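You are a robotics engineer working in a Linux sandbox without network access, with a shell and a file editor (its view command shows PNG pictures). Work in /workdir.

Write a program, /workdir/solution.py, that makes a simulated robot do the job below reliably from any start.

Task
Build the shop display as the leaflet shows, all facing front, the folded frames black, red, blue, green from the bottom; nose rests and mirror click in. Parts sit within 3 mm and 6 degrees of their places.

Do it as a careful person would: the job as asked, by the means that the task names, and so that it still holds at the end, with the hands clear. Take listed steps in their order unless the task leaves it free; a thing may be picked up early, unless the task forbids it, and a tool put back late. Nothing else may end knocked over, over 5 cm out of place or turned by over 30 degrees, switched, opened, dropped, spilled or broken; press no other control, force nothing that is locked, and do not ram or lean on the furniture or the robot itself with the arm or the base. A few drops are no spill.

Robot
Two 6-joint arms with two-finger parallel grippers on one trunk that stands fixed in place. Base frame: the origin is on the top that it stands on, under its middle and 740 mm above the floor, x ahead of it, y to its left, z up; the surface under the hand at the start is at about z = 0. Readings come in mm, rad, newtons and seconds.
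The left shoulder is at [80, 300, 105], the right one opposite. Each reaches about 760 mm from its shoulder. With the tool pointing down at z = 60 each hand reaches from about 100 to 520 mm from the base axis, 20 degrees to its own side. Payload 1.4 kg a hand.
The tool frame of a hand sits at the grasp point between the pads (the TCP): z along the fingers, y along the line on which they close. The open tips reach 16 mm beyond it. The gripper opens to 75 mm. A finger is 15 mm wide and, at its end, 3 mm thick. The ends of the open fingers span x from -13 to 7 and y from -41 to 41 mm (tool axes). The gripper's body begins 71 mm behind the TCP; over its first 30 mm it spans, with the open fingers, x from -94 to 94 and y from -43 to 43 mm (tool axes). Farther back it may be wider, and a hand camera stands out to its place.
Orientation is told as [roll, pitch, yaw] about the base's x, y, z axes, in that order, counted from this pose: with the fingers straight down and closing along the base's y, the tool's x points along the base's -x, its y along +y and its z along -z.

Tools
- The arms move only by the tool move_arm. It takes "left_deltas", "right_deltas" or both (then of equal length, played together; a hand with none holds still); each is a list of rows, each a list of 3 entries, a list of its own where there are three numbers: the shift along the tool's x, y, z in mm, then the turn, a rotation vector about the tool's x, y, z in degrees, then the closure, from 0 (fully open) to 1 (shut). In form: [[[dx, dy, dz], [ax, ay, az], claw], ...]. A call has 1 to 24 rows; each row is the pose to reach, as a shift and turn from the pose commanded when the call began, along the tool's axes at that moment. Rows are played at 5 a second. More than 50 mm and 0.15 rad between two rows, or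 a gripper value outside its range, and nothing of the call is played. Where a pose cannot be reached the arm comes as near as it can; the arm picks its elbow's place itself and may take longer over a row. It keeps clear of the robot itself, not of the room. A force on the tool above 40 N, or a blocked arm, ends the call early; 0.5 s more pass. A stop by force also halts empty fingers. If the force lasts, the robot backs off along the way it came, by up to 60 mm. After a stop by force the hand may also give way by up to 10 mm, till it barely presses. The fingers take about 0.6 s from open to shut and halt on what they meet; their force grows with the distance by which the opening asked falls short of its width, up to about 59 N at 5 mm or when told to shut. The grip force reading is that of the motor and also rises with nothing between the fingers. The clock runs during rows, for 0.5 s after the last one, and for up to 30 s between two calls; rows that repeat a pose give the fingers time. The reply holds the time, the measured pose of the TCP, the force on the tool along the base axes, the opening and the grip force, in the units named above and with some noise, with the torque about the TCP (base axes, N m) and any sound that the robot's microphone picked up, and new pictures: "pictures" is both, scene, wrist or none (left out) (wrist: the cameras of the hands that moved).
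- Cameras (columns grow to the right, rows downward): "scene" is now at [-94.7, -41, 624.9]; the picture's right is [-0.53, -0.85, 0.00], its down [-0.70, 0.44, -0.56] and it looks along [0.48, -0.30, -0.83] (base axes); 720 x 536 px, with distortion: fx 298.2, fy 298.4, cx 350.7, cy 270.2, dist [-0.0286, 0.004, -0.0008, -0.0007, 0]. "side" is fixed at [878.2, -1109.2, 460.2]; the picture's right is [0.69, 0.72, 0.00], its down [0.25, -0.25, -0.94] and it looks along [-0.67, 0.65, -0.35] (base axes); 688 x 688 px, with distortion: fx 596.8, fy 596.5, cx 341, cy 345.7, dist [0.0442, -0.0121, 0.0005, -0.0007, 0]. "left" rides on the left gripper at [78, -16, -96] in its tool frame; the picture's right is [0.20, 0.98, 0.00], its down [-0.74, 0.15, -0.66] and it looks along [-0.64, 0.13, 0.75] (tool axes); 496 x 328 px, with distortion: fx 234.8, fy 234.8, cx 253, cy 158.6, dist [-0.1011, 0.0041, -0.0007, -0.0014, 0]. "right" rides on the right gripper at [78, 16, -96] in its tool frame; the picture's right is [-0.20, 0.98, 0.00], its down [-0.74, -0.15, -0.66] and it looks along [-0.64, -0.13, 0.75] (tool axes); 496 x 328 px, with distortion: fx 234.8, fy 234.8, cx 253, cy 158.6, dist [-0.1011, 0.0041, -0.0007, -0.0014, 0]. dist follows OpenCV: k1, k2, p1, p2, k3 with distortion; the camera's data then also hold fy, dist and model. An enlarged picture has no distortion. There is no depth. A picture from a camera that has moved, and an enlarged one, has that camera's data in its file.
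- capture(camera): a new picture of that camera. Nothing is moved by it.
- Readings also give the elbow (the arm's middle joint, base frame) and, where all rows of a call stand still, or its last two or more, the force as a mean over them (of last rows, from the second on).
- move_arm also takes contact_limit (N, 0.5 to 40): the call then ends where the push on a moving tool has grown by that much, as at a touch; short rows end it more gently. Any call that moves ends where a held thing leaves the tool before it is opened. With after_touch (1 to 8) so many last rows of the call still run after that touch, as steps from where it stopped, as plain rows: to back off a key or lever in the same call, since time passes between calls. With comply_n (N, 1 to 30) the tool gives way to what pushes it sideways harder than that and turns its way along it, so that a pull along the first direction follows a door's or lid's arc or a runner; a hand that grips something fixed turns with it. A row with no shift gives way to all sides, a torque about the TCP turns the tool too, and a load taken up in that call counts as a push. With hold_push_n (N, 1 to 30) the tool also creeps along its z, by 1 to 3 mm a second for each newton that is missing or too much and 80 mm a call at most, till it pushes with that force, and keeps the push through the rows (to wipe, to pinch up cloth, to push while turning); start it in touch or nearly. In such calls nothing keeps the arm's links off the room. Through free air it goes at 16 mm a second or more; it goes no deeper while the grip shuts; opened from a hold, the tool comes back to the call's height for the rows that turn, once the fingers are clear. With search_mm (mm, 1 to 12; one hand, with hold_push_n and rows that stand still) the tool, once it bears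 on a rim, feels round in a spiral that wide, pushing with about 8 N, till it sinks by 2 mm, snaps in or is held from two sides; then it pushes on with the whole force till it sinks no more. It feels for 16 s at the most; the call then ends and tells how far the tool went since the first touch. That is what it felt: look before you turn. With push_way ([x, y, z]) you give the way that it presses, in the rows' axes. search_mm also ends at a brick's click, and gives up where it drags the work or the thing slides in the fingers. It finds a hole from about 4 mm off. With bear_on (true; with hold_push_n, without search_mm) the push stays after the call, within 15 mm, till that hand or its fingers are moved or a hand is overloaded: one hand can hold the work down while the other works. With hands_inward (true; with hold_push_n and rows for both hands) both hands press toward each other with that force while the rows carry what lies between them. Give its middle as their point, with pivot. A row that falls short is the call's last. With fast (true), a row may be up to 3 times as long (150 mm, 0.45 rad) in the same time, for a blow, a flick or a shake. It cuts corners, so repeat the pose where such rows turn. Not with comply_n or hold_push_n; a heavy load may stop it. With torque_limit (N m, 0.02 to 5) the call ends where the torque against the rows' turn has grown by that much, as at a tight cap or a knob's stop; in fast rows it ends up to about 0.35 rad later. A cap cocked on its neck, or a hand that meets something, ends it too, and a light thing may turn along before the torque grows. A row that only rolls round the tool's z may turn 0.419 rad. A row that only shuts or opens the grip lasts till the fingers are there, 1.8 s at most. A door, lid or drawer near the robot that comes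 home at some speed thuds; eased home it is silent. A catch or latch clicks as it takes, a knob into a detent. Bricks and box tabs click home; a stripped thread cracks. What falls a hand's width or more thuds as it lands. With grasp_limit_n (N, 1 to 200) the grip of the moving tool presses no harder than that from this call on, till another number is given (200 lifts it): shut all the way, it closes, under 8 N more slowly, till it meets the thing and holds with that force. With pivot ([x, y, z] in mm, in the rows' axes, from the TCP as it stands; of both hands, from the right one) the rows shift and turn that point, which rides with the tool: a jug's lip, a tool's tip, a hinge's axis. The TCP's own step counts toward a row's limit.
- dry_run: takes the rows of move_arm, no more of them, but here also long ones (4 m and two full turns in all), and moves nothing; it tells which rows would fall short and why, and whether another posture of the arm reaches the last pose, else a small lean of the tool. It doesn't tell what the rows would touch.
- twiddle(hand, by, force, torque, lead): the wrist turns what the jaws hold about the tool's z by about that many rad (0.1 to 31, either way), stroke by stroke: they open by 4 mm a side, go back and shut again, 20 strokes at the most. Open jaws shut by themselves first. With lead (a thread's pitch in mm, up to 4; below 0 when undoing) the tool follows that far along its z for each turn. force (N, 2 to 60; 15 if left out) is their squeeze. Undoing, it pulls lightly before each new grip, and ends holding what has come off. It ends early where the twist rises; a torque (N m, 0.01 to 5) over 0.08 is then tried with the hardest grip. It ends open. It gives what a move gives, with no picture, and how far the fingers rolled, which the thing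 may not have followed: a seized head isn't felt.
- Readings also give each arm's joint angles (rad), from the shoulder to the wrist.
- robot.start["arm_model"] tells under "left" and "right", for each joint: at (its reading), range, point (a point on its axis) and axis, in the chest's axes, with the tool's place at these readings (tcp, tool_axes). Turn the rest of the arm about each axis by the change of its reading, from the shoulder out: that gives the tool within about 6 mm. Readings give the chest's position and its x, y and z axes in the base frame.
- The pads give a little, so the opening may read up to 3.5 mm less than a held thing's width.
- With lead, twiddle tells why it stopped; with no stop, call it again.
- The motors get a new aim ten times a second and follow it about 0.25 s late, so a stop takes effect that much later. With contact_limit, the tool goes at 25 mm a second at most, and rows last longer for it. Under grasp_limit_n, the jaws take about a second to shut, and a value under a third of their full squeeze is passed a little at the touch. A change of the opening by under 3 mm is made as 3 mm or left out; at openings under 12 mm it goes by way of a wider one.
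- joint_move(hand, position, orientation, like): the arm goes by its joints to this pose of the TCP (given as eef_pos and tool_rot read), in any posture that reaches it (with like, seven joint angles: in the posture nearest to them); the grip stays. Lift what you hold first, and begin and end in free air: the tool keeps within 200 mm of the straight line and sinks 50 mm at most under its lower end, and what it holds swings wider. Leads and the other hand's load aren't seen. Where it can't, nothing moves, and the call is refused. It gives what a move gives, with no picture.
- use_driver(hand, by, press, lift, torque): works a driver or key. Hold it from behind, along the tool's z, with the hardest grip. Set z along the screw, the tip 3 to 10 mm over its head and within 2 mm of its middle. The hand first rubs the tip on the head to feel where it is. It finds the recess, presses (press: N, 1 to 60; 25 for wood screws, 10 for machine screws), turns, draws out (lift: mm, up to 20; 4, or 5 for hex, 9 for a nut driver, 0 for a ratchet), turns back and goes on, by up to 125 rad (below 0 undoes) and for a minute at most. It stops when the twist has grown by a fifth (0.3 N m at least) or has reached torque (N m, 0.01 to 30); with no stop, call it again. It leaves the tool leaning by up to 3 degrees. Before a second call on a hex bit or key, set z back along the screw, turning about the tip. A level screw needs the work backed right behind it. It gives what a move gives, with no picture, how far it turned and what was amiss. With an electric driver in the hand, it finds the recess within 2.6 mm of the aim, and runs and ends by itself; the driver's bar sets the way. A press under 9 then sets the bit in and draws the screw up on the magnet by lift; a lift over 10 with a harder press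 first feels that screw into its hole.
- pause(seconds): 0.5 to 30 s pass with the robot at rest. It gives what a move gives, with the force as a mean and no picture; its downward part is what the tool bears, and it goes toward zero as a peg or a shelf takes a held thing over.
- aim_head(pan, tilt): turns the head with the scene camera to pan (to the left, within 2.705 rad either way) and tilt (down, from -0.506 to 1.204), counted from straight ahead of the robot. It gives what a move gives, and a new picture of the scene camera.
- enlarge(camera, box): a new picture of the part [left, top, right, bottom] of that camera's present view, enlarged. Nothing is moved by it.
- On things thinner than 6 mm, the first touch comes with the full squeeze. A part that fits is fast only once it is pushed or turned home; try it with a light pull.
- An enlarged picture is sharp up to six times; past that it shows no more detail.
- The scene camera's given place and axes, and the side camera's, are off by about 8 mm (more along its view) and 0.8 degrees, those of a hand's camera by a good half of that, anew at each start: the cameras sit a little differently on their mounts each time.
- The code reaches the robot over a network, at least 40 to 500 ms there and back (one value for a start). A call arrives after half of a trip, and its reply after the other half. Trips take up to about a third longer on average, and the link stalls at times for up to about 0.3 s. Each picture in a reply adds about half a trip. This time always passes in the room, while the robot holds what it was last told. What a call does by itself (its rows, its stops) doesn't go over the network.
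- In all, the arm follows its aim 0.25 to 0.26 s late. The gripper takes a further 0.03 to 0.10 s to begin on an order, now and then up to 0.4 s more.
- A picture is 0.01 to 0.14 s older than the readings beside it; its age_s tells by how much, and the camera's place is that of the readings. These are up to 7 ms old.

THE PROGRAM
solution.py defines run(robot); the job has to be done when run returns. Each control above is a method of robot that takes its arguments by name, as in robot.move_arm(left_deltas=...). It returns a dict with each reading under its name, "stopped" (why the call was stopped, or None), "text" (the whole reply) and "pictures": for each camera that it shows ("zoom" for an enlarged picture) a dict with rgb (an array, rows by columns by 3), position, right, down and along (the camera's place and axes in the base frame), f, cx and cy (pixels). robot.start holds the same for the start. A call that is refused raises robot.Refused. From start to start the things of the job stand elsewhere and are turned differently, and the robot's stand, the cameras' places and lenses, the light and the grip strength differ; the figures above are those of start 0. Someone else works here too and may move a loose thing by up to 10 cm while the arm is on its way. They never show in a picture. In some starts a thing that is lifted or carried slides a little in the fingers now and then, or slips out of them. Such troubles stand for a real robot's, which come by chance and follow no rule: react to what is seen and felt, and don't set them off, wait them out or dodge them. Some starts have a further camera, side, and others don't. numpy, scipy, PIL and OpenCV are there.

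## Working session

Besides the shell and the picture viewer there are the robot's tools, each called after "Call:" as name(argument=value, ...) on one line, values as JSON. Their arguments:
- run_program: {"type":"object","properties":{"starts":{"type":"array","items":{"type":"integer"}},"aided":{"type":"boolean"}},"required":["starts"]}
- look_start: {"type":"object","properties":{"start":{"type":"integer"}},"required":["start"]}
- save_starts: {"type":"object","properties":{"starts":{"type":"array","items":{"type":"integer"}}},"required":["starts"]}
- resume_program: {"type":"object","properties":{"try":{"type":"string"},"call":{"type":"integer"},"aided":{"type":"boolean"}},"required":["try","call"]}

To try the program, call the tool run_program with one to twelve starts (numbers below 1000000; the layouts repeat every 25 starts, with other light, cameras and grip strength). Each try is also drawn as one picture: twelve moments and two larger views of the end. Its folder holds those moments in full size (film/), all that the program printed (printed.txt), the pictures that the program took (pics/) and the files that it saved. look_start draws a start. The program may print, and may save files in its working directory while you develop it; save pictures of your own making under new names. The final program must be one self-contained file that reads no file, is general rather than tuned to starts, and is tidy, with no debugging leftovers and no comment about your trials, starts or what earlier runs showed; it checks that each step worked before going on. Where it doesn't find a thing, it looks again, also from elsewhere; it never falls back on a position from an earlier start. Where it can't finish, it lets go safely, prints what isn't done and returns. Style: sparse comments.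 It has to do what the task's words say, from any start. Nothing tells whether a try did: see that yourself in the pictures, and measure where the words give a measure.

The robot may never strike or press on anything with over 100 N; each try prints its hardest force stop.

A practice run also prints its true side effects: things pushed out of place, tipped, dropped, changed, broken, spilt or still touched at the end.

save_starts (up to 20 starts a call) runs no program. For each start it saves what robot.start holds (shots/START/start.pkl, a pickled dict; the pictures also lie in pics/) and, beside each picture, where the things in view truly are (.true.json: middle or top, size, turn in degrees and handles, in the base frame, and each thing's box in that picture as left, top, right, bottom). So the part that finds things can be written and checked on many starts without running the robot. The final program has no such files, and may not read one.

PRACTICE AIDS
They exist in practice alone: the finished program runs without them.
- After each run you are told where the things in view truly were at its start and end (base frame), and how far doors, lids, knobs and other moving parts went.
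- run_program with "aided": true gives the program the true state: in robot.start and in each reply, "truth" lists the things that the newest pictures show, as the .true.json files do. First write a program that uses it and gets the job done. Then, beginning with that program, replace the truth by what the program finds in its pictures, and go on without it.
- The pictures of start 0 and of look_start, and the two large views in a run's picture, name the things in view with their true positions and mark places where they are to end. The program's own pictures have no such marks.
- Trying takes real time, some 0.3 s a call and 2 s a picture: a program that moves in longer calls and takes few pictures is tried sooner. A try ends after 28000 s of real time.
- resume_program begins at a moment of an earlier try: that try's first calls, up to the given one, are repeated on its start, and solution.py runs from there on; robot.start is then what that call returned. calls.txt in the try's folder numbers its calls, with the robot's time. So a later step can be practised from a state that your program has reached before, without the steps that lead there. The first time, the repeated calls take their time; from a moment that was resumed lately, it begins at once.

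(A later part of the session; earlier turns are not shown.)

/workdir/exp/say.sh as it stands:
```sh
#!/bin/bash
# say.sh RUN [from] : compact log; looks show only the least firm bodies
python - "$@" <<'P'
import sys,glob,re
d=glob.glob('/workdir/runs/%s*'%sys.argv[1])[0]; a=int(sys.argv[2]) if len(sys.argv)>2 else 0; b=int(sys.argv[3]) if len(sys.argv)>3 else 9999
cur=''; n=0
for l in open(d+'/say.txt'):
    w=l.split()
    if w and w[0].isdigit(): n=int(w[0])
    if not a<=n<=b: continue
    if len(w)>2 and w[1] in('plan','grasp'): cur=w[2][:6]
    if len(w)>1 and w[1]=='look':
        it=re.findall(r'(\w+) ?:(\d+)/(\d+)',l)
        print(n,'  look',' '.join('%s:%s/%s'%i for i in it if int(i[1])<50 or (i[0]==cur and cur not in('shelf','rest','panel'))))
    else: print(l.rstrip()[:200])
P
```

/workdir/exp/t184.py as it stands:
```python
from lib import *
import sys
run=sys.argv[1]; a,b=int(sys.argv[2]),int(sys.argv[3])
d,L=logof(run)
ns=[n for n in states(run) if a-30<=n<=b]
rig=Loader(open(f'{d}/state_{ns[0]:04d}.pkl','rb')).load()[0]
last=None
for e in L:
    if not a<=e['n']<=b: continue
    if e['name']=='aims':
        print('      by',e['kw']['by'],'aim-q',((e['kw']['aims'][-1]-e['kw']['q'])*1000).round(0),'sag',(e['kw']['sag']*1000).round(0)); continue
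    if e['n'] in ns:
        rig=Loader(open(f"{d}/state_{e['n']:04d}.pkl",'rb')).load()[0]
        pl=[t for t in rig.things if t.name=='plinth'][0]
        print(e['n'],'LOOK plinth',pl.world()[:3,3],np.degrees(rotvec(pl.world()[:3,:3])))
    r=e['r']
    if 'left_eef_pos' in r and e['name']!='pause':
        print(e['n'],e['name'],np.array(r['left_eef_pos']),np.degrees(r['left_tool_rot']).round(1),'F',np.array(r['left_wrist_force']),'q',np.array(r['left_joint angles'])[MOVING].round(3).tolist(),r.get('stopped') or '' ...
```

```bash
cd /workdir/exp; ./say.sh 039_start161 590 700 | cut -c1-140; ./say.sh 040_start165 560 647| cut -c1-140; sed -i "s/left_eef_pos/'+S+'_eef_pos/g; s/left_tool_rot/'+S+'_tool_rot/; s/left_wrist_force/'+S+'_wrist_force/; s/left_joint/'+S+'_joint/; s/^d,L=logof/S=sys.argv[4]; d,L=logof/" t184.py;  python t184.py 040_start165 598 640 right | paste - - | cut -c1-200 | head -40
```

```text
601   look 
614   look header:34/142
617   look 
626   look 
634   look 
636 hover 0 [0. 0.] [0.1 0.5 0.2 | 0.2 0.2 -0.5] [0.93 0.4  1.33]
637 dipped [-0.32 -0.08 -7.16] [-1.3  3.  -1.2]
642   look 
651 hover 0 [0. 0.] [-0.8 -1.3 -1.1 | 0.2 -0.1 0.2] [0.79 0.52 1.26]
653 dipped [-0.93  0.43  0.86] [0.5 1.5 1.3]
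660   look 
662 hover 0 [0. 0.] [2.2 0.1 1.1 | -0.0 0.1 -0.1] [0.71 0.47 1.2 ]
665 dipped [-1.26 -0.14  0.55] [0.2 3.1 0.7]
671   look 
671 seated header [0.6 -1.1 -1.1 | -0.4 -0.3 -0.2] 1.00
671 == 19 install mirror 0
671 plan mirror 7.00 [142.17  93.5   13.52]
676   look mirror:69/175
680   look mirror:71/181
682 grasp mirror [0.4 -0.3 -0.7 | 0.6 0.4 -0.2]
683 closed 8.10
687   look mirror:67/193 header:40/18
687 held [0.8 -2.0 -0.3 | -0.3 -0.3 -0.1]
692   look mirror:84/90
699   look mirror:82/94
699 hover 0 [0. 0.] [-0.4 -1.4 0.8 | 0.1 0.4 0.4] [0.43 0.37 0.65]
700 dipped [-0.44  0.74 -1.91] [-0.1  1.4 -0.9]
560 note found 1 red [ 412.07 -734.64   -0.  ] 29.33
561 note found 1 blue [ 203.4  -723.48   -0.  ] -5.53
562 note found 1 green [ 321.88 -678.51    0.02] 5.35
562 plan plate 7.00 [ 135.74 -686.07    2.95]
569   look plate:78/141 plate:80/18
577   look plate:96/142 plate:65/16
580 grasp plate [-0.3 -0.6 -0.0 | -0.3 -0.1 -0.3]
581 closed 3.10
586   look plate:92/153 plate:75/29
586 held [0.1 -0.7 -0.1 | -0.4 -0.2 -0.2]
593   look plate:89/95
607   look plate:9/114
611   look plate:89/103
624   look plate:89/100
633   look plate:94/102
637 hover 0 [0. 0.] [0.0 -0.6 0.8 | -0.7 0.2 0.0] [0.34 0.33 0.31]
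639 dipped [-0.34 -0.12 -3.56] [-1.3 -1.2  1.3]
640 lowered [-0.1 -0.9 -0.6 | 0.2 -0.0 -0.2] [0.3 0.7 4.5]
647   look plate:99/132 shelf:46/131
647 seated plate [0.3 -0.2 -0.7 | -0.1 -0.9 -0.2] 1.00
647 == 14 stage 0
647 later black 7.00
647 == 15 stage 1
647 later red 7.00
647 == 16 stage 2
647 later blue 7.00
647 == 17 stage 3
647 later green 6.54
647 == 18 install header 0
598 move_arm [ 448.5 -355.    63.5] [ -2.6  -0.4 -91.5] F [ 3.4 -0.8  9.6] q [-0.244, 0.557, 1.356, 1.272, 1.588, 1.353]  	      by trim aim-q [  1.  29.  37.   2. -17.  -0.] sag [ 0. -3. -3.  1. -1. 
599 move_arm [ 448.  -355.1   63.3] [ -2.6  -0.3 -91.5] F [ 3.2 -2.2 11.2] q [-0.244, 0.553, 1.36, 1.271, 1.587, 1.353]  	      by trim aim-q [  2.  33.  38.   3. -19.  -0.] sag [ 1. -3. -3.  1. -1. -
600 move_arm [ 446.5 -354.5   63.3] [ -2.6  -0.2 -91.5] F [ 2.9 -1.1 12.1] q [-0.244, 0.548, 1.37, 1.267, 1.585, 1.354]  	      by trim aim-q [  1.  41.  33.   6. -20.  -1.] sag [ 1. -3. -3.  2. -1. -
601 move_arm [ 446.6 -354.1   63.3] [ -2.6  -0.1 -91.5] F [ 1.1 -2.4 10.7] q [-0.244, 0.548, 1.37, 1.267, 1.583, 1.354]  	      by trim aim-q [  1.  43.  39.   5. -19.  -1.] sag [ 1. -3. -3.  4. -1. -
602 move_arm [ 447.1 -355.    63.2] [ -2.7  -0.1 -91.6] F [ 0.7 -0.5 10.5] q [-0.246, 0.553, 1.363, 1.272, 1.583, 1.354]  	      by trim aim-q [  3.  42.  49.  -0.  -1. -14.] sag [ 1. -3. -3.  5. -1. 
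603 move_arm [ 447.5 -354.8   63.2] [ -2.8   0.1 -91.7] F [ 0.7 -1.5 11. ] q [-0.246, 0.555, 1.361, 1.274, 1.58, 1.354]  	      by trim aim-q [  3.  45.  51.   0. -20.  -1.] sag [ 2. -3. -3.  2. -1. -
607 LOOK plinth [ 323.87 -341.59   19.4 ] [0.03 0.05 2.14]	611 LOOK plinth [ 323.75 -341.49   19.4 ] [0.03 0.05 2.15]
612 move_arm [ 444.7 -353.    63.5] [ -3.5   0.5 -91.4] F [-3.1  1.7  2.8] q [-0.246, 0.559, 1.356, 1.29, 1.576, 1.349]  	      by trim aim-q [  1.  30.   2.  17.  -1. -13.] sag [ 3. -3. -3.  1. -1. -
613 move_arm [ 441.9 -351.5   62.7] [ -3.8   0.9 -91.4] F [ 0.8 -1.   6.3] q [-0.246, 0.55, 1.374, 1.286, 1.571, 1.349]  	      by trim aim-q [ 2. 33. 35.  5. 18. -1.] sag [ 2. -3. -1.  1. -1. -1.]
614 move_arm [ 441.8 -351.4   62.4] [ -3.7   0.8 -91.3] F [ 1.6 -0.6  6.7] q [-0.244, 0.548, 1.377, 1.283, 1.571, 1.347]  	      by trim aim-q [ 1. 29. 33.  7. 20.  1.] sag [ 2. -3. -1.  3. -1. -1.]
615 move_arm [ 440.2 -351.1   63.2] [ -3.7   0.7 -91.3] F [ 0.6 -0.4  7.2] q [-0.244, 0.541, 1.384, 1.281, 1.573, 1.347]  	      by trim aim-q [ 1. 32. 25.  6. 22.  0.] sag [ 1. -3. -1.  5. -1.  0.]
616 move_arm [ 440.2 -352.3   63.4] [ -3.6   0.4 -91.2] F [ 4.3 -1.3  3.9] q [-0.246, 0.539, 1.384, 1.279, 1.578, 1.347]  	      by trim aim-q [ 2. -1. 22.  8. 21. 15.] sag [ 1. -3. -1.  6. -1.  0.]
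617 move_arm [ 439.9 -351.8   63.1] [ -3.7   0.6 -91.4] F [0.5 0.  6.3] q [-0.246, 0.541, 1.384, 1.283, 1.574, 1.349]  	      by trim aim-q [ 2. 30. 21.  4.  3. 13.] sag [ 2. -2. -1.  7. -1.  0.]
618 move_arm [ 439.8 -352.6   63. ] [ -3.9   0.3 -91.3] F [-0.4 -0.3  5.3] q [-0.246, 0.545, 1.381, 1.286, 1.58, 1.347]  	      by trim aim-q [ 2. 27. 18.  2. 19.  2.] sag [ 2. -2. -1.  5.  1.  0.]
619 move_arm [ 440.9 -353.4   63. ] [ -3.8   0.1 -91.3] F [ 0.8 -0.6  5.6] q [-0.246, 0.546, 1.375, 1.285, 1.583, 1.347]  	      by trim aim-q [  2.  26.  16.   4. -21.   1.] sag [ 2. -2. -1.  3.  1. 
620 move_arm [ 441.9 -352.9   63.2] [ -3.7   0.3 -91.3] F [0.8 0.2 4.1] q [-0.246, 0.548, 1.372, 1.285, 1.58, 1.347]  	      by trim aim-q [  2.  22.  17.   4. -20.   1.] sag [ 2. -2. -1.  4.  1.  1.]
624 LOOK plinth [ 323.76 -341.53   19.4 ] [0.03 0.05 2.15]	625 move_arm [ 442.9 -351.8   62. ] [ -3.6   0.7 -91.3] F [ 1.2 -1.9  2.1] q [-0.244, 0.552, 1.372, 1.281, 1.573, 1.347]  
      by trim aim-q [  1.  18.  14.   8. -17.   1.] sag [ 2. -2. -1.  4.  1.  1.]	626 move_arm [ 443.  -354.7   63.3] [ -3.5  -0.3 -91.7] F [-0.9 -0.2  0.7] q [-0.246, 0.546, 1.372, 1.281, 1.588, 1.35
      by trim aim-q [ 2. 17. -1.  6. 10.  7.] sag [ 1. -2. -1.  6.  1.  1.]	627 move_arm [ 443.7 -351.8   64.7] [ -3.1   0.6 -91.5] F [-2.1  0.4  0. ] q [-0.244, 0.545, 1.372, 1.281, 1.573, 1.351]  
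      by trim aim-q [  1.  16.  -0.   7. -15. -14.] sag [ 2. -2. -1.  6.  1.  1.]	628 move_arm [ 442.6 -353.7   64.9] [ -3.2   0.  -91.1] F [-2.9  0.4 -0.5] q [-0.246, 0.543, 1.372, 1.281, 1.583, 1.34
      by trim aim-q [ 2. 16. -1.  6. 11. -8.] sag [ 1. -2. -1.  6.  1.  1.]	629 move_arm [ 443.6 -352.3   67.5] [ -2.7   0.5 -91.5] F [-1.1 -0.3  0.7] q [-0.246, 0.538, 1.372, 1.279, 1.573, 1.351]  
      by trim aim-q [  2.  21.  -1.   7. -14.  10.] sag [ 2. -2. -1.  6.  1.  1.]	633 LOOK plinth [ 323.94 -341.4    19.4 ] [0.03 0.04 2.14]
634 move_arm [ 443.2 -353.4   66.9] [ -2.9   0.2 -91.5] F [-1.5  0.   0.5] q [-0.246, 0.538, 1.374, 1.281, 1.58, 1.351]  	      by trim aim-q [ 2. 21. -1.  5. 11.  1.] sag [ 2. -2. -1.  7.  1.  1.]
635 move_arm [ 441.  -351.6   65.2] [ -3.3   0.5 -91.4] F [ 0.2 -1.4  1.5] q [-0.244, 0.538, 1.381, 1.281, 1.576, 1.351]  	      by trim aim-q [  0.  23.   7.   5. -16.   1.] sag [ 2. -2. -1.  6.  1. 
636 move_arm [ 442.  -353.3   67. ] [ -3.1   0.  -91.4] F [-0.1 -0.2  1.1] q [-0.246, 0.536, 1.374, 1.285, 1.583, 1.351]  	      by trim aim-q [ 2. 25. 10.  2.  9.  1.] sag [ 1. -2. -1.  5.  1.  1.]
637 move_arm [ 443.7 -352.7   65.5] [ -3.2   0.4 -91.4] F [0.8 0.6 1.1] q [-0.246, 0.546, 1.367, 1.285, 1.576, 1.351]  	      by trim aim-q [  2.  20.  12.   3. -15.   1.] sag [ 2. -2. -1.  4.  1.  1.
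638 move_arm [ 442.9 -352.8   61.8] [ -3.8   0.5 -91.4] F [1.  0.2 1.1] q [-0.246, 0.555, 1.367, 1.285, 1.578, 1.349]  	      by dip aim-q [ 2. 27. -1.  3. -0.  3.] sag [ 2. -2. -1.  3.  1.  1.]
639 move_arm [ 443.1 -352.8   59.3] [ -4.    0.5 -91.4] F [-1.3 -1.2  1.3] q [-0.246, 0.562, 1.367, 1.285, 1.578, 1.349]  	      by dip aim-q [ 1. 25. -0.  4.  1.  1.] sag [ 2. -2. -1.  3.  1.  1.]
640 move_arm [ 443.6 -353.7   50.5] [ -4.5   0.5 -91.6] F [0.3 0.7 4.5] q [-0.246, 0.576, 1.381, 1.262, 1.58, 1.353]  	      by slide aim-q [  2.  21.  13. -12.  14.  11.] sag [ 2. -2. -1.  3.  1.  1.
```

```bash
cd /workdir && wc -l src/* && cat src/d_arm.py
```

```text
   140 src/a_kin.py
   501 src/b_vision.py
   138 src/c_parts.py
   400 src/d_arm.py
   246 src/e_rig.py
   679 src/f_job.py
     6 src/run.txt
  2110 total


# ---------------------------------------------------------------- the arms

FRICTION = np.array([8, 20, 17, 14, 11, 11]) * 1e-3
STIFFNESS = np.array([80, 80, 80, 10, 10, 10.0])
LEVERS = np.array([380, 380, 330, 200, 180, 100.0])
OPEN = 75.0
ROOM = 22.0


class Trouble(Exception):
    """A step did not work out."""


class Hand(Node):
    """The true tool frame, from the joint readings and what has been learnt of their errors.

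    The errors are, six each: the arm's footing, the joints' zeros, their give under gravity,
    the gripper's mount, and a remainder that holds for the present posture only.
    """

    COV = np.diag(np.concatenate([np.diag(spread(3, 1)), np.full(6, 0.03) ** 2, np.array([0.1, 1, 1.5, 8, 15, 0.1]) ** 2 * 1e-6,
                                  np.diag(spread(0.5, 0.2)), np.diag(spread(0.5, 0.15))]))

    def __init__(self, name, shape, chain):
        super().__init__(name, shape)
        self.chain, self.q = chain, chain.at
        self.errors = np.zeros(30)
        self.errors[12:18] = np.array([0, 0.5, 1, 10, 15, 0]) * 1e-3

    def weight(self, q):
        """Torque of gravity on each joint, in N m."""
        T, p, axes = self.chain.frames(q)
        mass = np.array([0, 1.2, 1, 0.4, 0.4, 0.7])[:, None]
        centres = np.array([p[0], (p[1] + p[2]) / 2, (p[2] + p[3]) / 2, p[4], p[5], apply(T, [-44, 0, -90])])
        moment = np.cumsum((mass * centres)[::-1], 0)[::-1] - np.cumsum(mass[::-1], 0)[::-1] * p
        return (np.cross(moment, [0, 0, -9.81e-3]) * axes).sum(1)

    def bent(self, q):
        return q + self.errors[6:12] + self.errors[12:18] * self.weight(q)

    def footing(self):
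        foot = self.chain.point[0]
        return pose(foot + self.errors[:3], rot(self.errors[3:6])) @ pose(-foot)

    def links(self, q):
        """True motion of the links, and the true tool frame, at these readings."""
        links = self.footing() @ self.chain.links(self.bent(q))
        return links, moved(links[5] @ self.chain.tool, self.errors[18:24] + self.errors[24:])

    def joints(self, goal, seed=None):
        """Readings at which the tool truly lies at the goal, and the miss."""
        q, miss = self.chain.solve(goal) if seed is None else (seed, 0)
        for most in (50, 3, 3):
            if miss < most:
                q, miss = self.chain.ik(goal @ inv(self.links(q)[1]) @ self.chain.fk(q), q)
        return q, miss

    def sensitivity(self):
        J = self.chain.jacobian(self.bent(self.q))[1]
        foot = np.eye(6)
        foot[:3, 3:] = np.cross(np.eye(3), self.T[:3, 3] - self.chain.point[0]).T
        local = np.kron(np.eye(2), self.T[:3, :3].T)
        return np.hstack([local @ foot, local @ J, local @ J * self.weight(self.q), np.eye(6), np.eye(6)])

    def correct(self, step):
        self.errors = self.errors + step
        self.T = self.links(self.q)[1]


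class Link(Node):
    def __init__(self, shape, hand, index):
        super().__init__('link', shape)
        self.hand, self.index, self.key = hand, index, None
        self.home = inv(hand.chain.links(REFERENCE)[index])

    def world(self):
        key = self.hand.q.tobytes() + self.hand.errors.tobytes()
        if key != self.key:
            self.key, self.T = key, self.hand.links(self.hand.q)[0][self.index] @ self.home
        return self.T


class Arm:
    """Plans and plays the motion of one arm. Postures are given as the joint readings to be reached."""

    def __init__(self, rig, side):
        start = rig.robot.start
        self.rig, self.side, self.belief = rig, side, rig.belief
        self.chain = Chain(start['arm_model'][side], np.array(start['chest position']))
        self.hand = Hand(side + ' hand', hand_shape(1 if side == 'right' else -1), self.chain)
        self.fingers = [Node('finger', finger_shape(s), parent=self.hand) for s in (1, -1)]
        self.links = [Link(shape, self.hand, k) for k, shape in enumerate(link_shapes(self.chain.point[0] * [1, 1, 0]))]
        self.camera = Node(side, T=inv(self.pose_read(start)) @ camera_pose(start['pictures'][side]), parent=self.hand)
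        self.belief.reset(self.hand, Hand.COV)
        self.belief.reset(self.camera, spread(4.5, 0.5))
        self.aim, self.sag = None, np.zeros(6)
        self.drag = np.tile(FRICTION, (2, 1))
        self.width, self.load, self.hold = OPEN, None, None
        self.read(start)

    @property
    def q(self):
        return self.hand.q

    def pose_read(self, reply):
        turn = Rotation.from_euler('xyz', reply[self.side + '_tool_rot']).as_matrix()
        return pose(reply[self.side + '_eef_pos'], turn @ DOWN)

    def read(self, reply):
        q = np.array(reply[self.side + '_joint angles'])[MOVING]
        T, J = self.chain.jacobian(q)
        weight = np.repeat([1 / 0.12, 1 / 8e-4], 3)
        J = J * weight[:, None]
        q = q + np.linalg.solve(J.T @ J + np.eye(6) / 6e-4 ** 2, J.T @ (gap(T, self.pose_read(reply)) * weight))
        keep = np.r_[np.ones(24), np.full(6, math.exp(-np.abs(q - self.q).max() / 0.4))]
        self.belief.fade(self.hand, keep, Hand.COV)
        self.hand.q = q
        self.hand.correct((keep - 1) * self.hand.errors)
        self.opening = reply[self.side + '_opening']
        self.force = np.array(reply[self.side + '_wrist_force'])  # dev
        for finger, s in zip(self.fingers, (1, -1)):
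            finger.T = pose([0, s * self.opening / 2, 0])

    def holds(self):
        return bool(self.load) and self.opening > 0.35 * self.hold.thick

    def bodies(self):
        return self.links + [self.hand] + self.fingers

    def outline(self, q, width, load=None):
        """Shapes and poses of the moving links, the hand and its load (shape, pose in the hand) in a posture."""
        links, T = self.hand.links(q)
        parts = [(link.shape, links[link.index] @ link.home) for link in self.links[1:]] + [(self.hand.shape, T)]
        parts += [(finger.shape, T @ pose([0, s * width / 2, 0])) for finger, s in zip(self.fingers, (1, -1))]
        return parts + ([(load[0], T @ load[1])] if load else [])

    # ------------------------------------------------------------ playing rows

    def sync(self):
        """Makes the commanded posture known; this disturbs that of the other arm a little."""
        aim = np.clip(self.q + self.sag, self.chain.low + 0.005, self.chain.high - 0.005)
        T = self.chain.fk(aim)
        self.rig.call('joint_move', hand=self.side, position=T[:3, 3].tolist(), like=np.insert(aim, 2, 0).tolist(),
                      orientation=Rotation.from_matrix(T[:3, :3] @ DOWN).as_euler('xyz').tolist())
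        self.aim, self.rig.synced = aim, self

    def play(self, aims, stride=1, **options):
        """Commands the postures, one a row."""
        if self.aim is None:
            self.sync()
        rows, last = [], self.aim
        for aim in np.clip(aims, self.chain.low + 0.002, self.chain.high - 0.002):
            step = gap(self.chain.fk(last), self.chain.fk(aim))
            n = int(max(np.linalg.norm(step[:3]) / 46, np.linalg.norm(step[3:]) / 0.14, np.abs(aim - last).max() / 0.2) / stride) + 1
            rows += list(np.linspace(last, aim, n + 1)[1:])
            last = aim
        for part in np.array_split(rows, -(-len(rows) // 24)):
            steps = [step_of(self.chain.fk(self.aim), self.chain.fk(aim)) for aim in part]
            deltas = [[d[:3].tolist(), np.degrees(d[3:]).tolist(), 1 - self.width / OPEN] for d in steps]
            reply = self.rig.call('move_arm', **{self.side + '_deltas': deltas}, **options)
            self.aim = None if reply['stopped'] else part[-1]
            if reply['stopped']:
                raise Trouble(f"the {self.side} arm was stopped: {reply['stopped']}")
        if min(map(self.slack, rows)) < 2:
            self.aim = None

    def friction(self, q):
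        """How far each joint's command must run ahead of it; the shoulder's grows with its load."""
        return FRICTION + np.eye(6)[1] * 1.25e-3 * (abs(self.hand.weight(q)[1]) - 9)

    def lead(self, sign):
        """The like, as last felt here, for joints that turn with these signs."""
        return sign * np.where(sign > 0, *self.drag)

    def follow(self, path):
        """Runs through the postures, each joint commanded ahead by its friction, and ends at ease."""
        lead = np.tanh(np.diff(path, axis=0, prepend=[self.q]) / 4e-4) * [self.friction(q) for q in path]
        self.play(np.vstack([path + lead, path[-1] + lead[-1], path[-1]]) + self.sag)
        self.drag = np.tile(self.friction(self.q), (2, 1))
        if (np.abs(path[-1] - self.q) > self.drag[0] + 0.02).any():
            self.aim = None

    def slide(self, goal, step=3):
        """Goes along a line to the goal; joints that hardly have to turn stay where friction holds them."""
        path = self.straight(goal, step)
        sign = np.sign(path[-1] - self.q) * (np.abs(path[-1] - self.q) > 3e-3)
        self.play(np.where(sign, path + [path[-1]] * 2, self.q) + self.lead(sign) + self.sag)

    def trim(self, goal, way, points, tolerance, dipping=False):
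        """Draws a few joints back and brings them up again, till the tool's points lie as they would at the goal.

        Before a dip, it matters little where the shoulder stands.
        """
        for attempt in range(9):
            J = self.chain.jacobian(self.hand.bent(self.q))[1]
            moves = np.array([np.c_[np.eye(3), np.cross(np.eye(3), p).T] for p in points @ goal[:3, :3].T])
            middle = moves.mean(0)
            weights = np.vstack([middle, *((moves - middle) * [[1], [1], [0.4]] / len(moves) ** 0.5), 14 * np.eye(3, 6, 3)])
            if dipping:
                along = unit(weights @ J[:, 1])
                weights -= 0.87 * np.outer(along, along @ weights)
            miss, A = weights @ gap(self.hand.T, goal), weights @ J
            if np.linalg.norm(miss) < tolerance * (1 + 0.08 * attempt):
                break
            plans = []
            for chosen in itertools.product((0, 1), repeat=6):
                if 0 < sum(chosen) < 4:
                    B = A * chosen
                    step = np.linalg.solve(B.T @ B + 100 * np.eye(6), B.T @ miss)
                    plans.append((np.sum((miss - B @ step) ** 2) + np.sum((1e-3 * B) ** 2), step, np.array(chosen)))
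            _, step, chosen = min(plans, key=lambda plan: plan[0])
            inward = way @ middle @ J / np.linalg.norm(middle @ J, axis=0)
            sign, q = np.sign(np.where(np.abs(inward) > 0.3, inward, step)) * chosen, self.q + step
            back, ahead = q - sign * 5e-3 + 1.3 * self.lead(-sign), q + self.lead(sign)
            self.play(np.array([back] * 3 + [ahead - sign * 4e-3] + [ahead] * 4) + self.sag)
            self.drag += 0.4 * np.clip(sign * (q - self.q), -0.01, 0.01) * [sign > 0, sign < 0]
            self.sag = np.clip(self.sag + 0.6 * np.clip(q - self.q, -0.004, 0.004) * (1 - chosen), -0.02, 0.02)

    def dip(self, angle):
        """Lowers or lifts the arm by its shoulder alone, which strays least; it pushes a few newtons at the most."""
        sign = np.eye(6)[1] * np.sign(angle)
        goal, extra = self.q + sign * abs(angle), 0
        for _ in range(3):
            ramp = np.linspace(0, 1, 4)[[0, 1, 2, 3, 3, 3], None]
            self.play(self.q + sign * ((goal - self.q) @ sign * ramp + extra) + self.lead(sign) + self.sag)
            if (goal - self.q) @ sign < 3e-3:
                break
            extra += 5e-3

    def give(self, q, point, force=-UP, twist=0):
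        """How far each joint yields when the arm exerts a force (N) on a point, and a twist (N mm) about the upright."""
        T, J = self.chain.jacobian(q)
        return J.T @ np.r_[force, np.cross(point - T[:3, 3], force) + twist * UP] / 1000 / STIFFNESS

    def strength(self, q, point):
        """The hardest push that can be commanded before the robot would take the hand to be too near its own arm."""
        give = self.give(q, point)
        return next((force for force in range(0, 44, 2) if self.slack(q + give * (force + 2)) < -1), 44)

    def push(self, force, point):
        """Bears down on a point for a moment."""
        effort = np.interp(range(1, 25), [0, 11, 12, 23], [0, 1, 1, 0]) * min(force, self.strength(self.q, point))
        with contextlib.suppress(Trouble):
            self.play(self.q + self.sag + np.outer(effort, self.give(self.q, point)))

    def tug(self, goal, force, twist):
        """Pulls at a pose, so briefly that a thing which breaks loose does not slide far."""
        q, give = self.straight(goal, 50)[-1], self.give(self.q, goal[:3, 3], force, twist)
        self.play(q + self.sag + np.outer([0.25, 0.45, 0.55, 1, 0.4, 0.1, 0, 0], give), stride=2.8, fast=True)

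    def settle(self, q, size=2.0, n=6):
        """Rocks the joints into the middle of their friction, and learns how far they sag."""
        swing = self.friction(q) * [1, 1, -1, 1, 1, 1]
        aims = [q + swing * a * (-1) ** k for k, a in enumerate(np.linspace(size, 0.9, n)) for _ in range(2)]
        self.play(np.array(aims + [q] * 2) + self.sag)
        self.sag = np.clip(self.sag + 0.6 * (q - self.q), -0.02, 0.02)

    def straight(self, goal, step):
        """Postures along the straight line to a pose."""
        d, q, path = gap(self.hand.T, goal), self.q, []
        n = int(max(np.linalg.norm(d[:3]), 200 * np.linalg.norm(d[3:])) / step) + 1
        for k in range(1, n + 1):
            q, miss = self.hand.joints(nudge(self.hand.T, d * k / n), q)
            if miss > 6:
                raise Trouble(f'the {self.side} arm cannot follow a line')
            path.append(q)
        return path

    def grip(self, width, force=None):
        self.width = min(max(width, 0), OPEN)
        self.play([self.q + self.sag] * (7 if force else 3), **({'grasp_limit_n': force} if force else {}))

    # ------------------------------------------------------------ planning

    def reached(self, poses):
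        """Posture for the first of the poses that the joints reach with ease and that has room, else for the last."""
        obstacles, rated = self.rig.obstacles(self), []
        for k, T in enumerate(poses):
            q, miss = self.hand.joints(T)
            if T is poses[-1] or miss < 0.5 and self.chain.margin(q) > 0.03 and self.slack(q) > 8:
                rated.append((min(self.room(q, obstacles), 6) - 0.7 * k, q))
        return max(rated, key=lambda posture: posture[0])[1]

    def slack(self, q):
        """How much nearer to its own upper arm the robot would let the hand's camera, body and fingertips come."""
        links = self.chain.links(q)
        T = inv(links[1] @ self.links[1].home) @ links[5] @ self.chain.tool
        p = apply(T, [self.camera.T[:3, 3] + [10, 0, -14], [0, 0, -72], [0, 0, 10]])
        p -= np.r_[self.chain.point[0][:2], 0] + [20, 0, 105]
        p[:, 2] -= np.clip(p[:, 2], 0, 264)
        return (np.linalg.norm(p, axis=1) - [58, 78, 80]).min()

    def room(self, q, obstacles):
        load = self.load and (self.load.shape, self.load.T)
        outline = self.outline(q, max(self.opening, self.width), load)
        return min(1.6 * distance(outline[:2], obstacles, ROOM + 3), distance(outline[2:], obstacles, ROOM + 18), 2 * self.slack(q))

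    def travel(self, goal):
        """Goes to a posture, slowly where there is little room; a load is carried on a short, low way."""
        space = Space(self, goal)
        way = next(filter(None, (space.route(ROOM * share) for share in (1, 0.6, 0.36))), None)
        if not way:
            raise Trouble(f'no clear way for the {self.side} arm')
        if self.load:
            way = space.tightened(way)
        path = []
        for k, (a, b) in enumerate(zip(way, way[1:])):
            length, done = span(a, b), 0
            first, last = space.pace(way, k), space.pace(way, k + 1)
            while done < length:
                room = self.room(a + (b - a) * done / length, space.obstacles)
                done += min(6 + 1.2 * max(room, 0), first + 8 + 0.8 * done, last + 0.55 * (length - done))
                path.append(a + (b - a) * min(done / length, 1))
        if path:
            self.aim = self.aim if self.rig.synced is self else None
            self.follow(path)


def span(a, b):
    """Roughly how far an arm moves between two postures."""
    return np.linalg.norm((a - b) * LEVERS)


class Space:
    """The free postures of an arm that is to go to a goal. Near the way's two ends, less room has to do."""

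    def __init__(self, arm, goal):
        self.arm, self.obstacles = arm, arm.rig.obstacles(arm)
        self.ends = [(q, arm.room(q, self.obstacles)) for q in (arm.q, goal)]
        if self.ends[1][1] < 0:
            raise Trouble(f'no room for the {arm.side} arm where it is to go')

    def reach(self, a, b, room):
        """The farthest posture toward b that is come to freely."""
        done, length = 0, span(a, b)
        while done < length:
            q = a + (b - a) * done / length
            spare = self.arm.room(q, self.obstacles) - min([room] + [there - 0.7 + 0.06 * span(q, end) for end, there in self.ends])
            if spare < 0:
                return a + (b - a) * max(done - 20, 0) / length
            done += 7 + spare
        return b

    def free(self, a, b, room):
        return self.reach(a, b, room) is b

    def route(self, room):
        """Corners of a way with that much room, if there is one: two trees grown till they meet."""
        chain, rng = self.arm.chain, np.random.default_rng(0)
        trees, low, high = [[[q]] for q, _ in self.ends], chain.low + 0.03, chain.high - 0.03
        for k in range(260):
            home, away = trees[k % 2], trees[1 - k % 2]
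            q = root = home[0][0]
            if 0 < k < 13:
                T = chain.fk(root)
                back, up, ahead = ((0, 40, 0), (50, 0, 0), (0, 90, 0), (40, 40, 60), (0, 160, 0), (60, 0, 130))[(k - 1) // 2]
                q = np.clip(chain.ik(nudge(T, np.r_[[ahead, 0, up] - back * T[:3, 2], 0, 0, 0]), root)[0], low, high)
            elif k:
                q = root + (away[0][0] - root) * rng.uniform(0, 1) ** 2
                q = np.clip(q + rng.uniform(0.2, 1.3) * rng.normal([0, -0.2, 0, 0.15, 0, 0], [0.25, 0.3, 0.35, 0.3, 0.2, 0.2]), low, high)
            branch = min(home, key=lambda branch: span(branch[-1], q))
            q = self.reach(branch[-1], q, room)
            if k and span(q, branch[-1]) < 5:
                continue
            home.append(branch + [q])
            other = min(away, key=lambda branch: span(branch[-1], q))
            if self.free(other[-1], q, room):
                return self.pruned((home[-1] + other[::-1])[::-1 if k % 2 else 1], room)
        return None

    def pruned(self, way, room):
        kept = [0]
        while kept[-1] < len(way) - 1:
            later = range(len(way) - 1, kept[-1] + 1, -1)
            kept.append(next((j for j in later if self.free(way[kept[-1]], way[j], room)), kept[-1] + 1))
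        return [way[j] for j in kept]

    def tightened(self, way):
        """The way drawn taut like a string, with ample room."""
        for halved in (False, True, True):
            if halved:
                way = way[:1] + [q for a, b in zip(way, way[1:]) for q in ([(a + b) / 2, b] if span(a, b) > 120 else [b])]
            for k in list(range(1, len(way) - 1)) * 4:
                a, b = way[k - 1], way[k + 1]
                pull = a + (b - a) * span(a, way[k]) / (span(a, way[k]) + span(way[k], b)) - way[k]
                for q in (way[k] + share * pull for share in (1, 0.5, 0.2) if span(share * pull, 0) > 6):
                    if self.free(q, a, ROOM + 4) and self.free(q, b, ROOM + 4):
                        way[k] = q
                        break
        return way

    @staticmethod
    def pace(way, k):
        """Length of a row at a corner: short where the way bends sharply, and at its ends."""
        if not 0 < k < len(way) - 1:
            return 6
        before, after = ((way[j + 1] - way[j]) * LEVERS / max(span(way[j + 1], way[j]), 1e-6) for j in (k - 1, k))
        return 8 / max(np.linalg.norm(after - before), 0.2)
```

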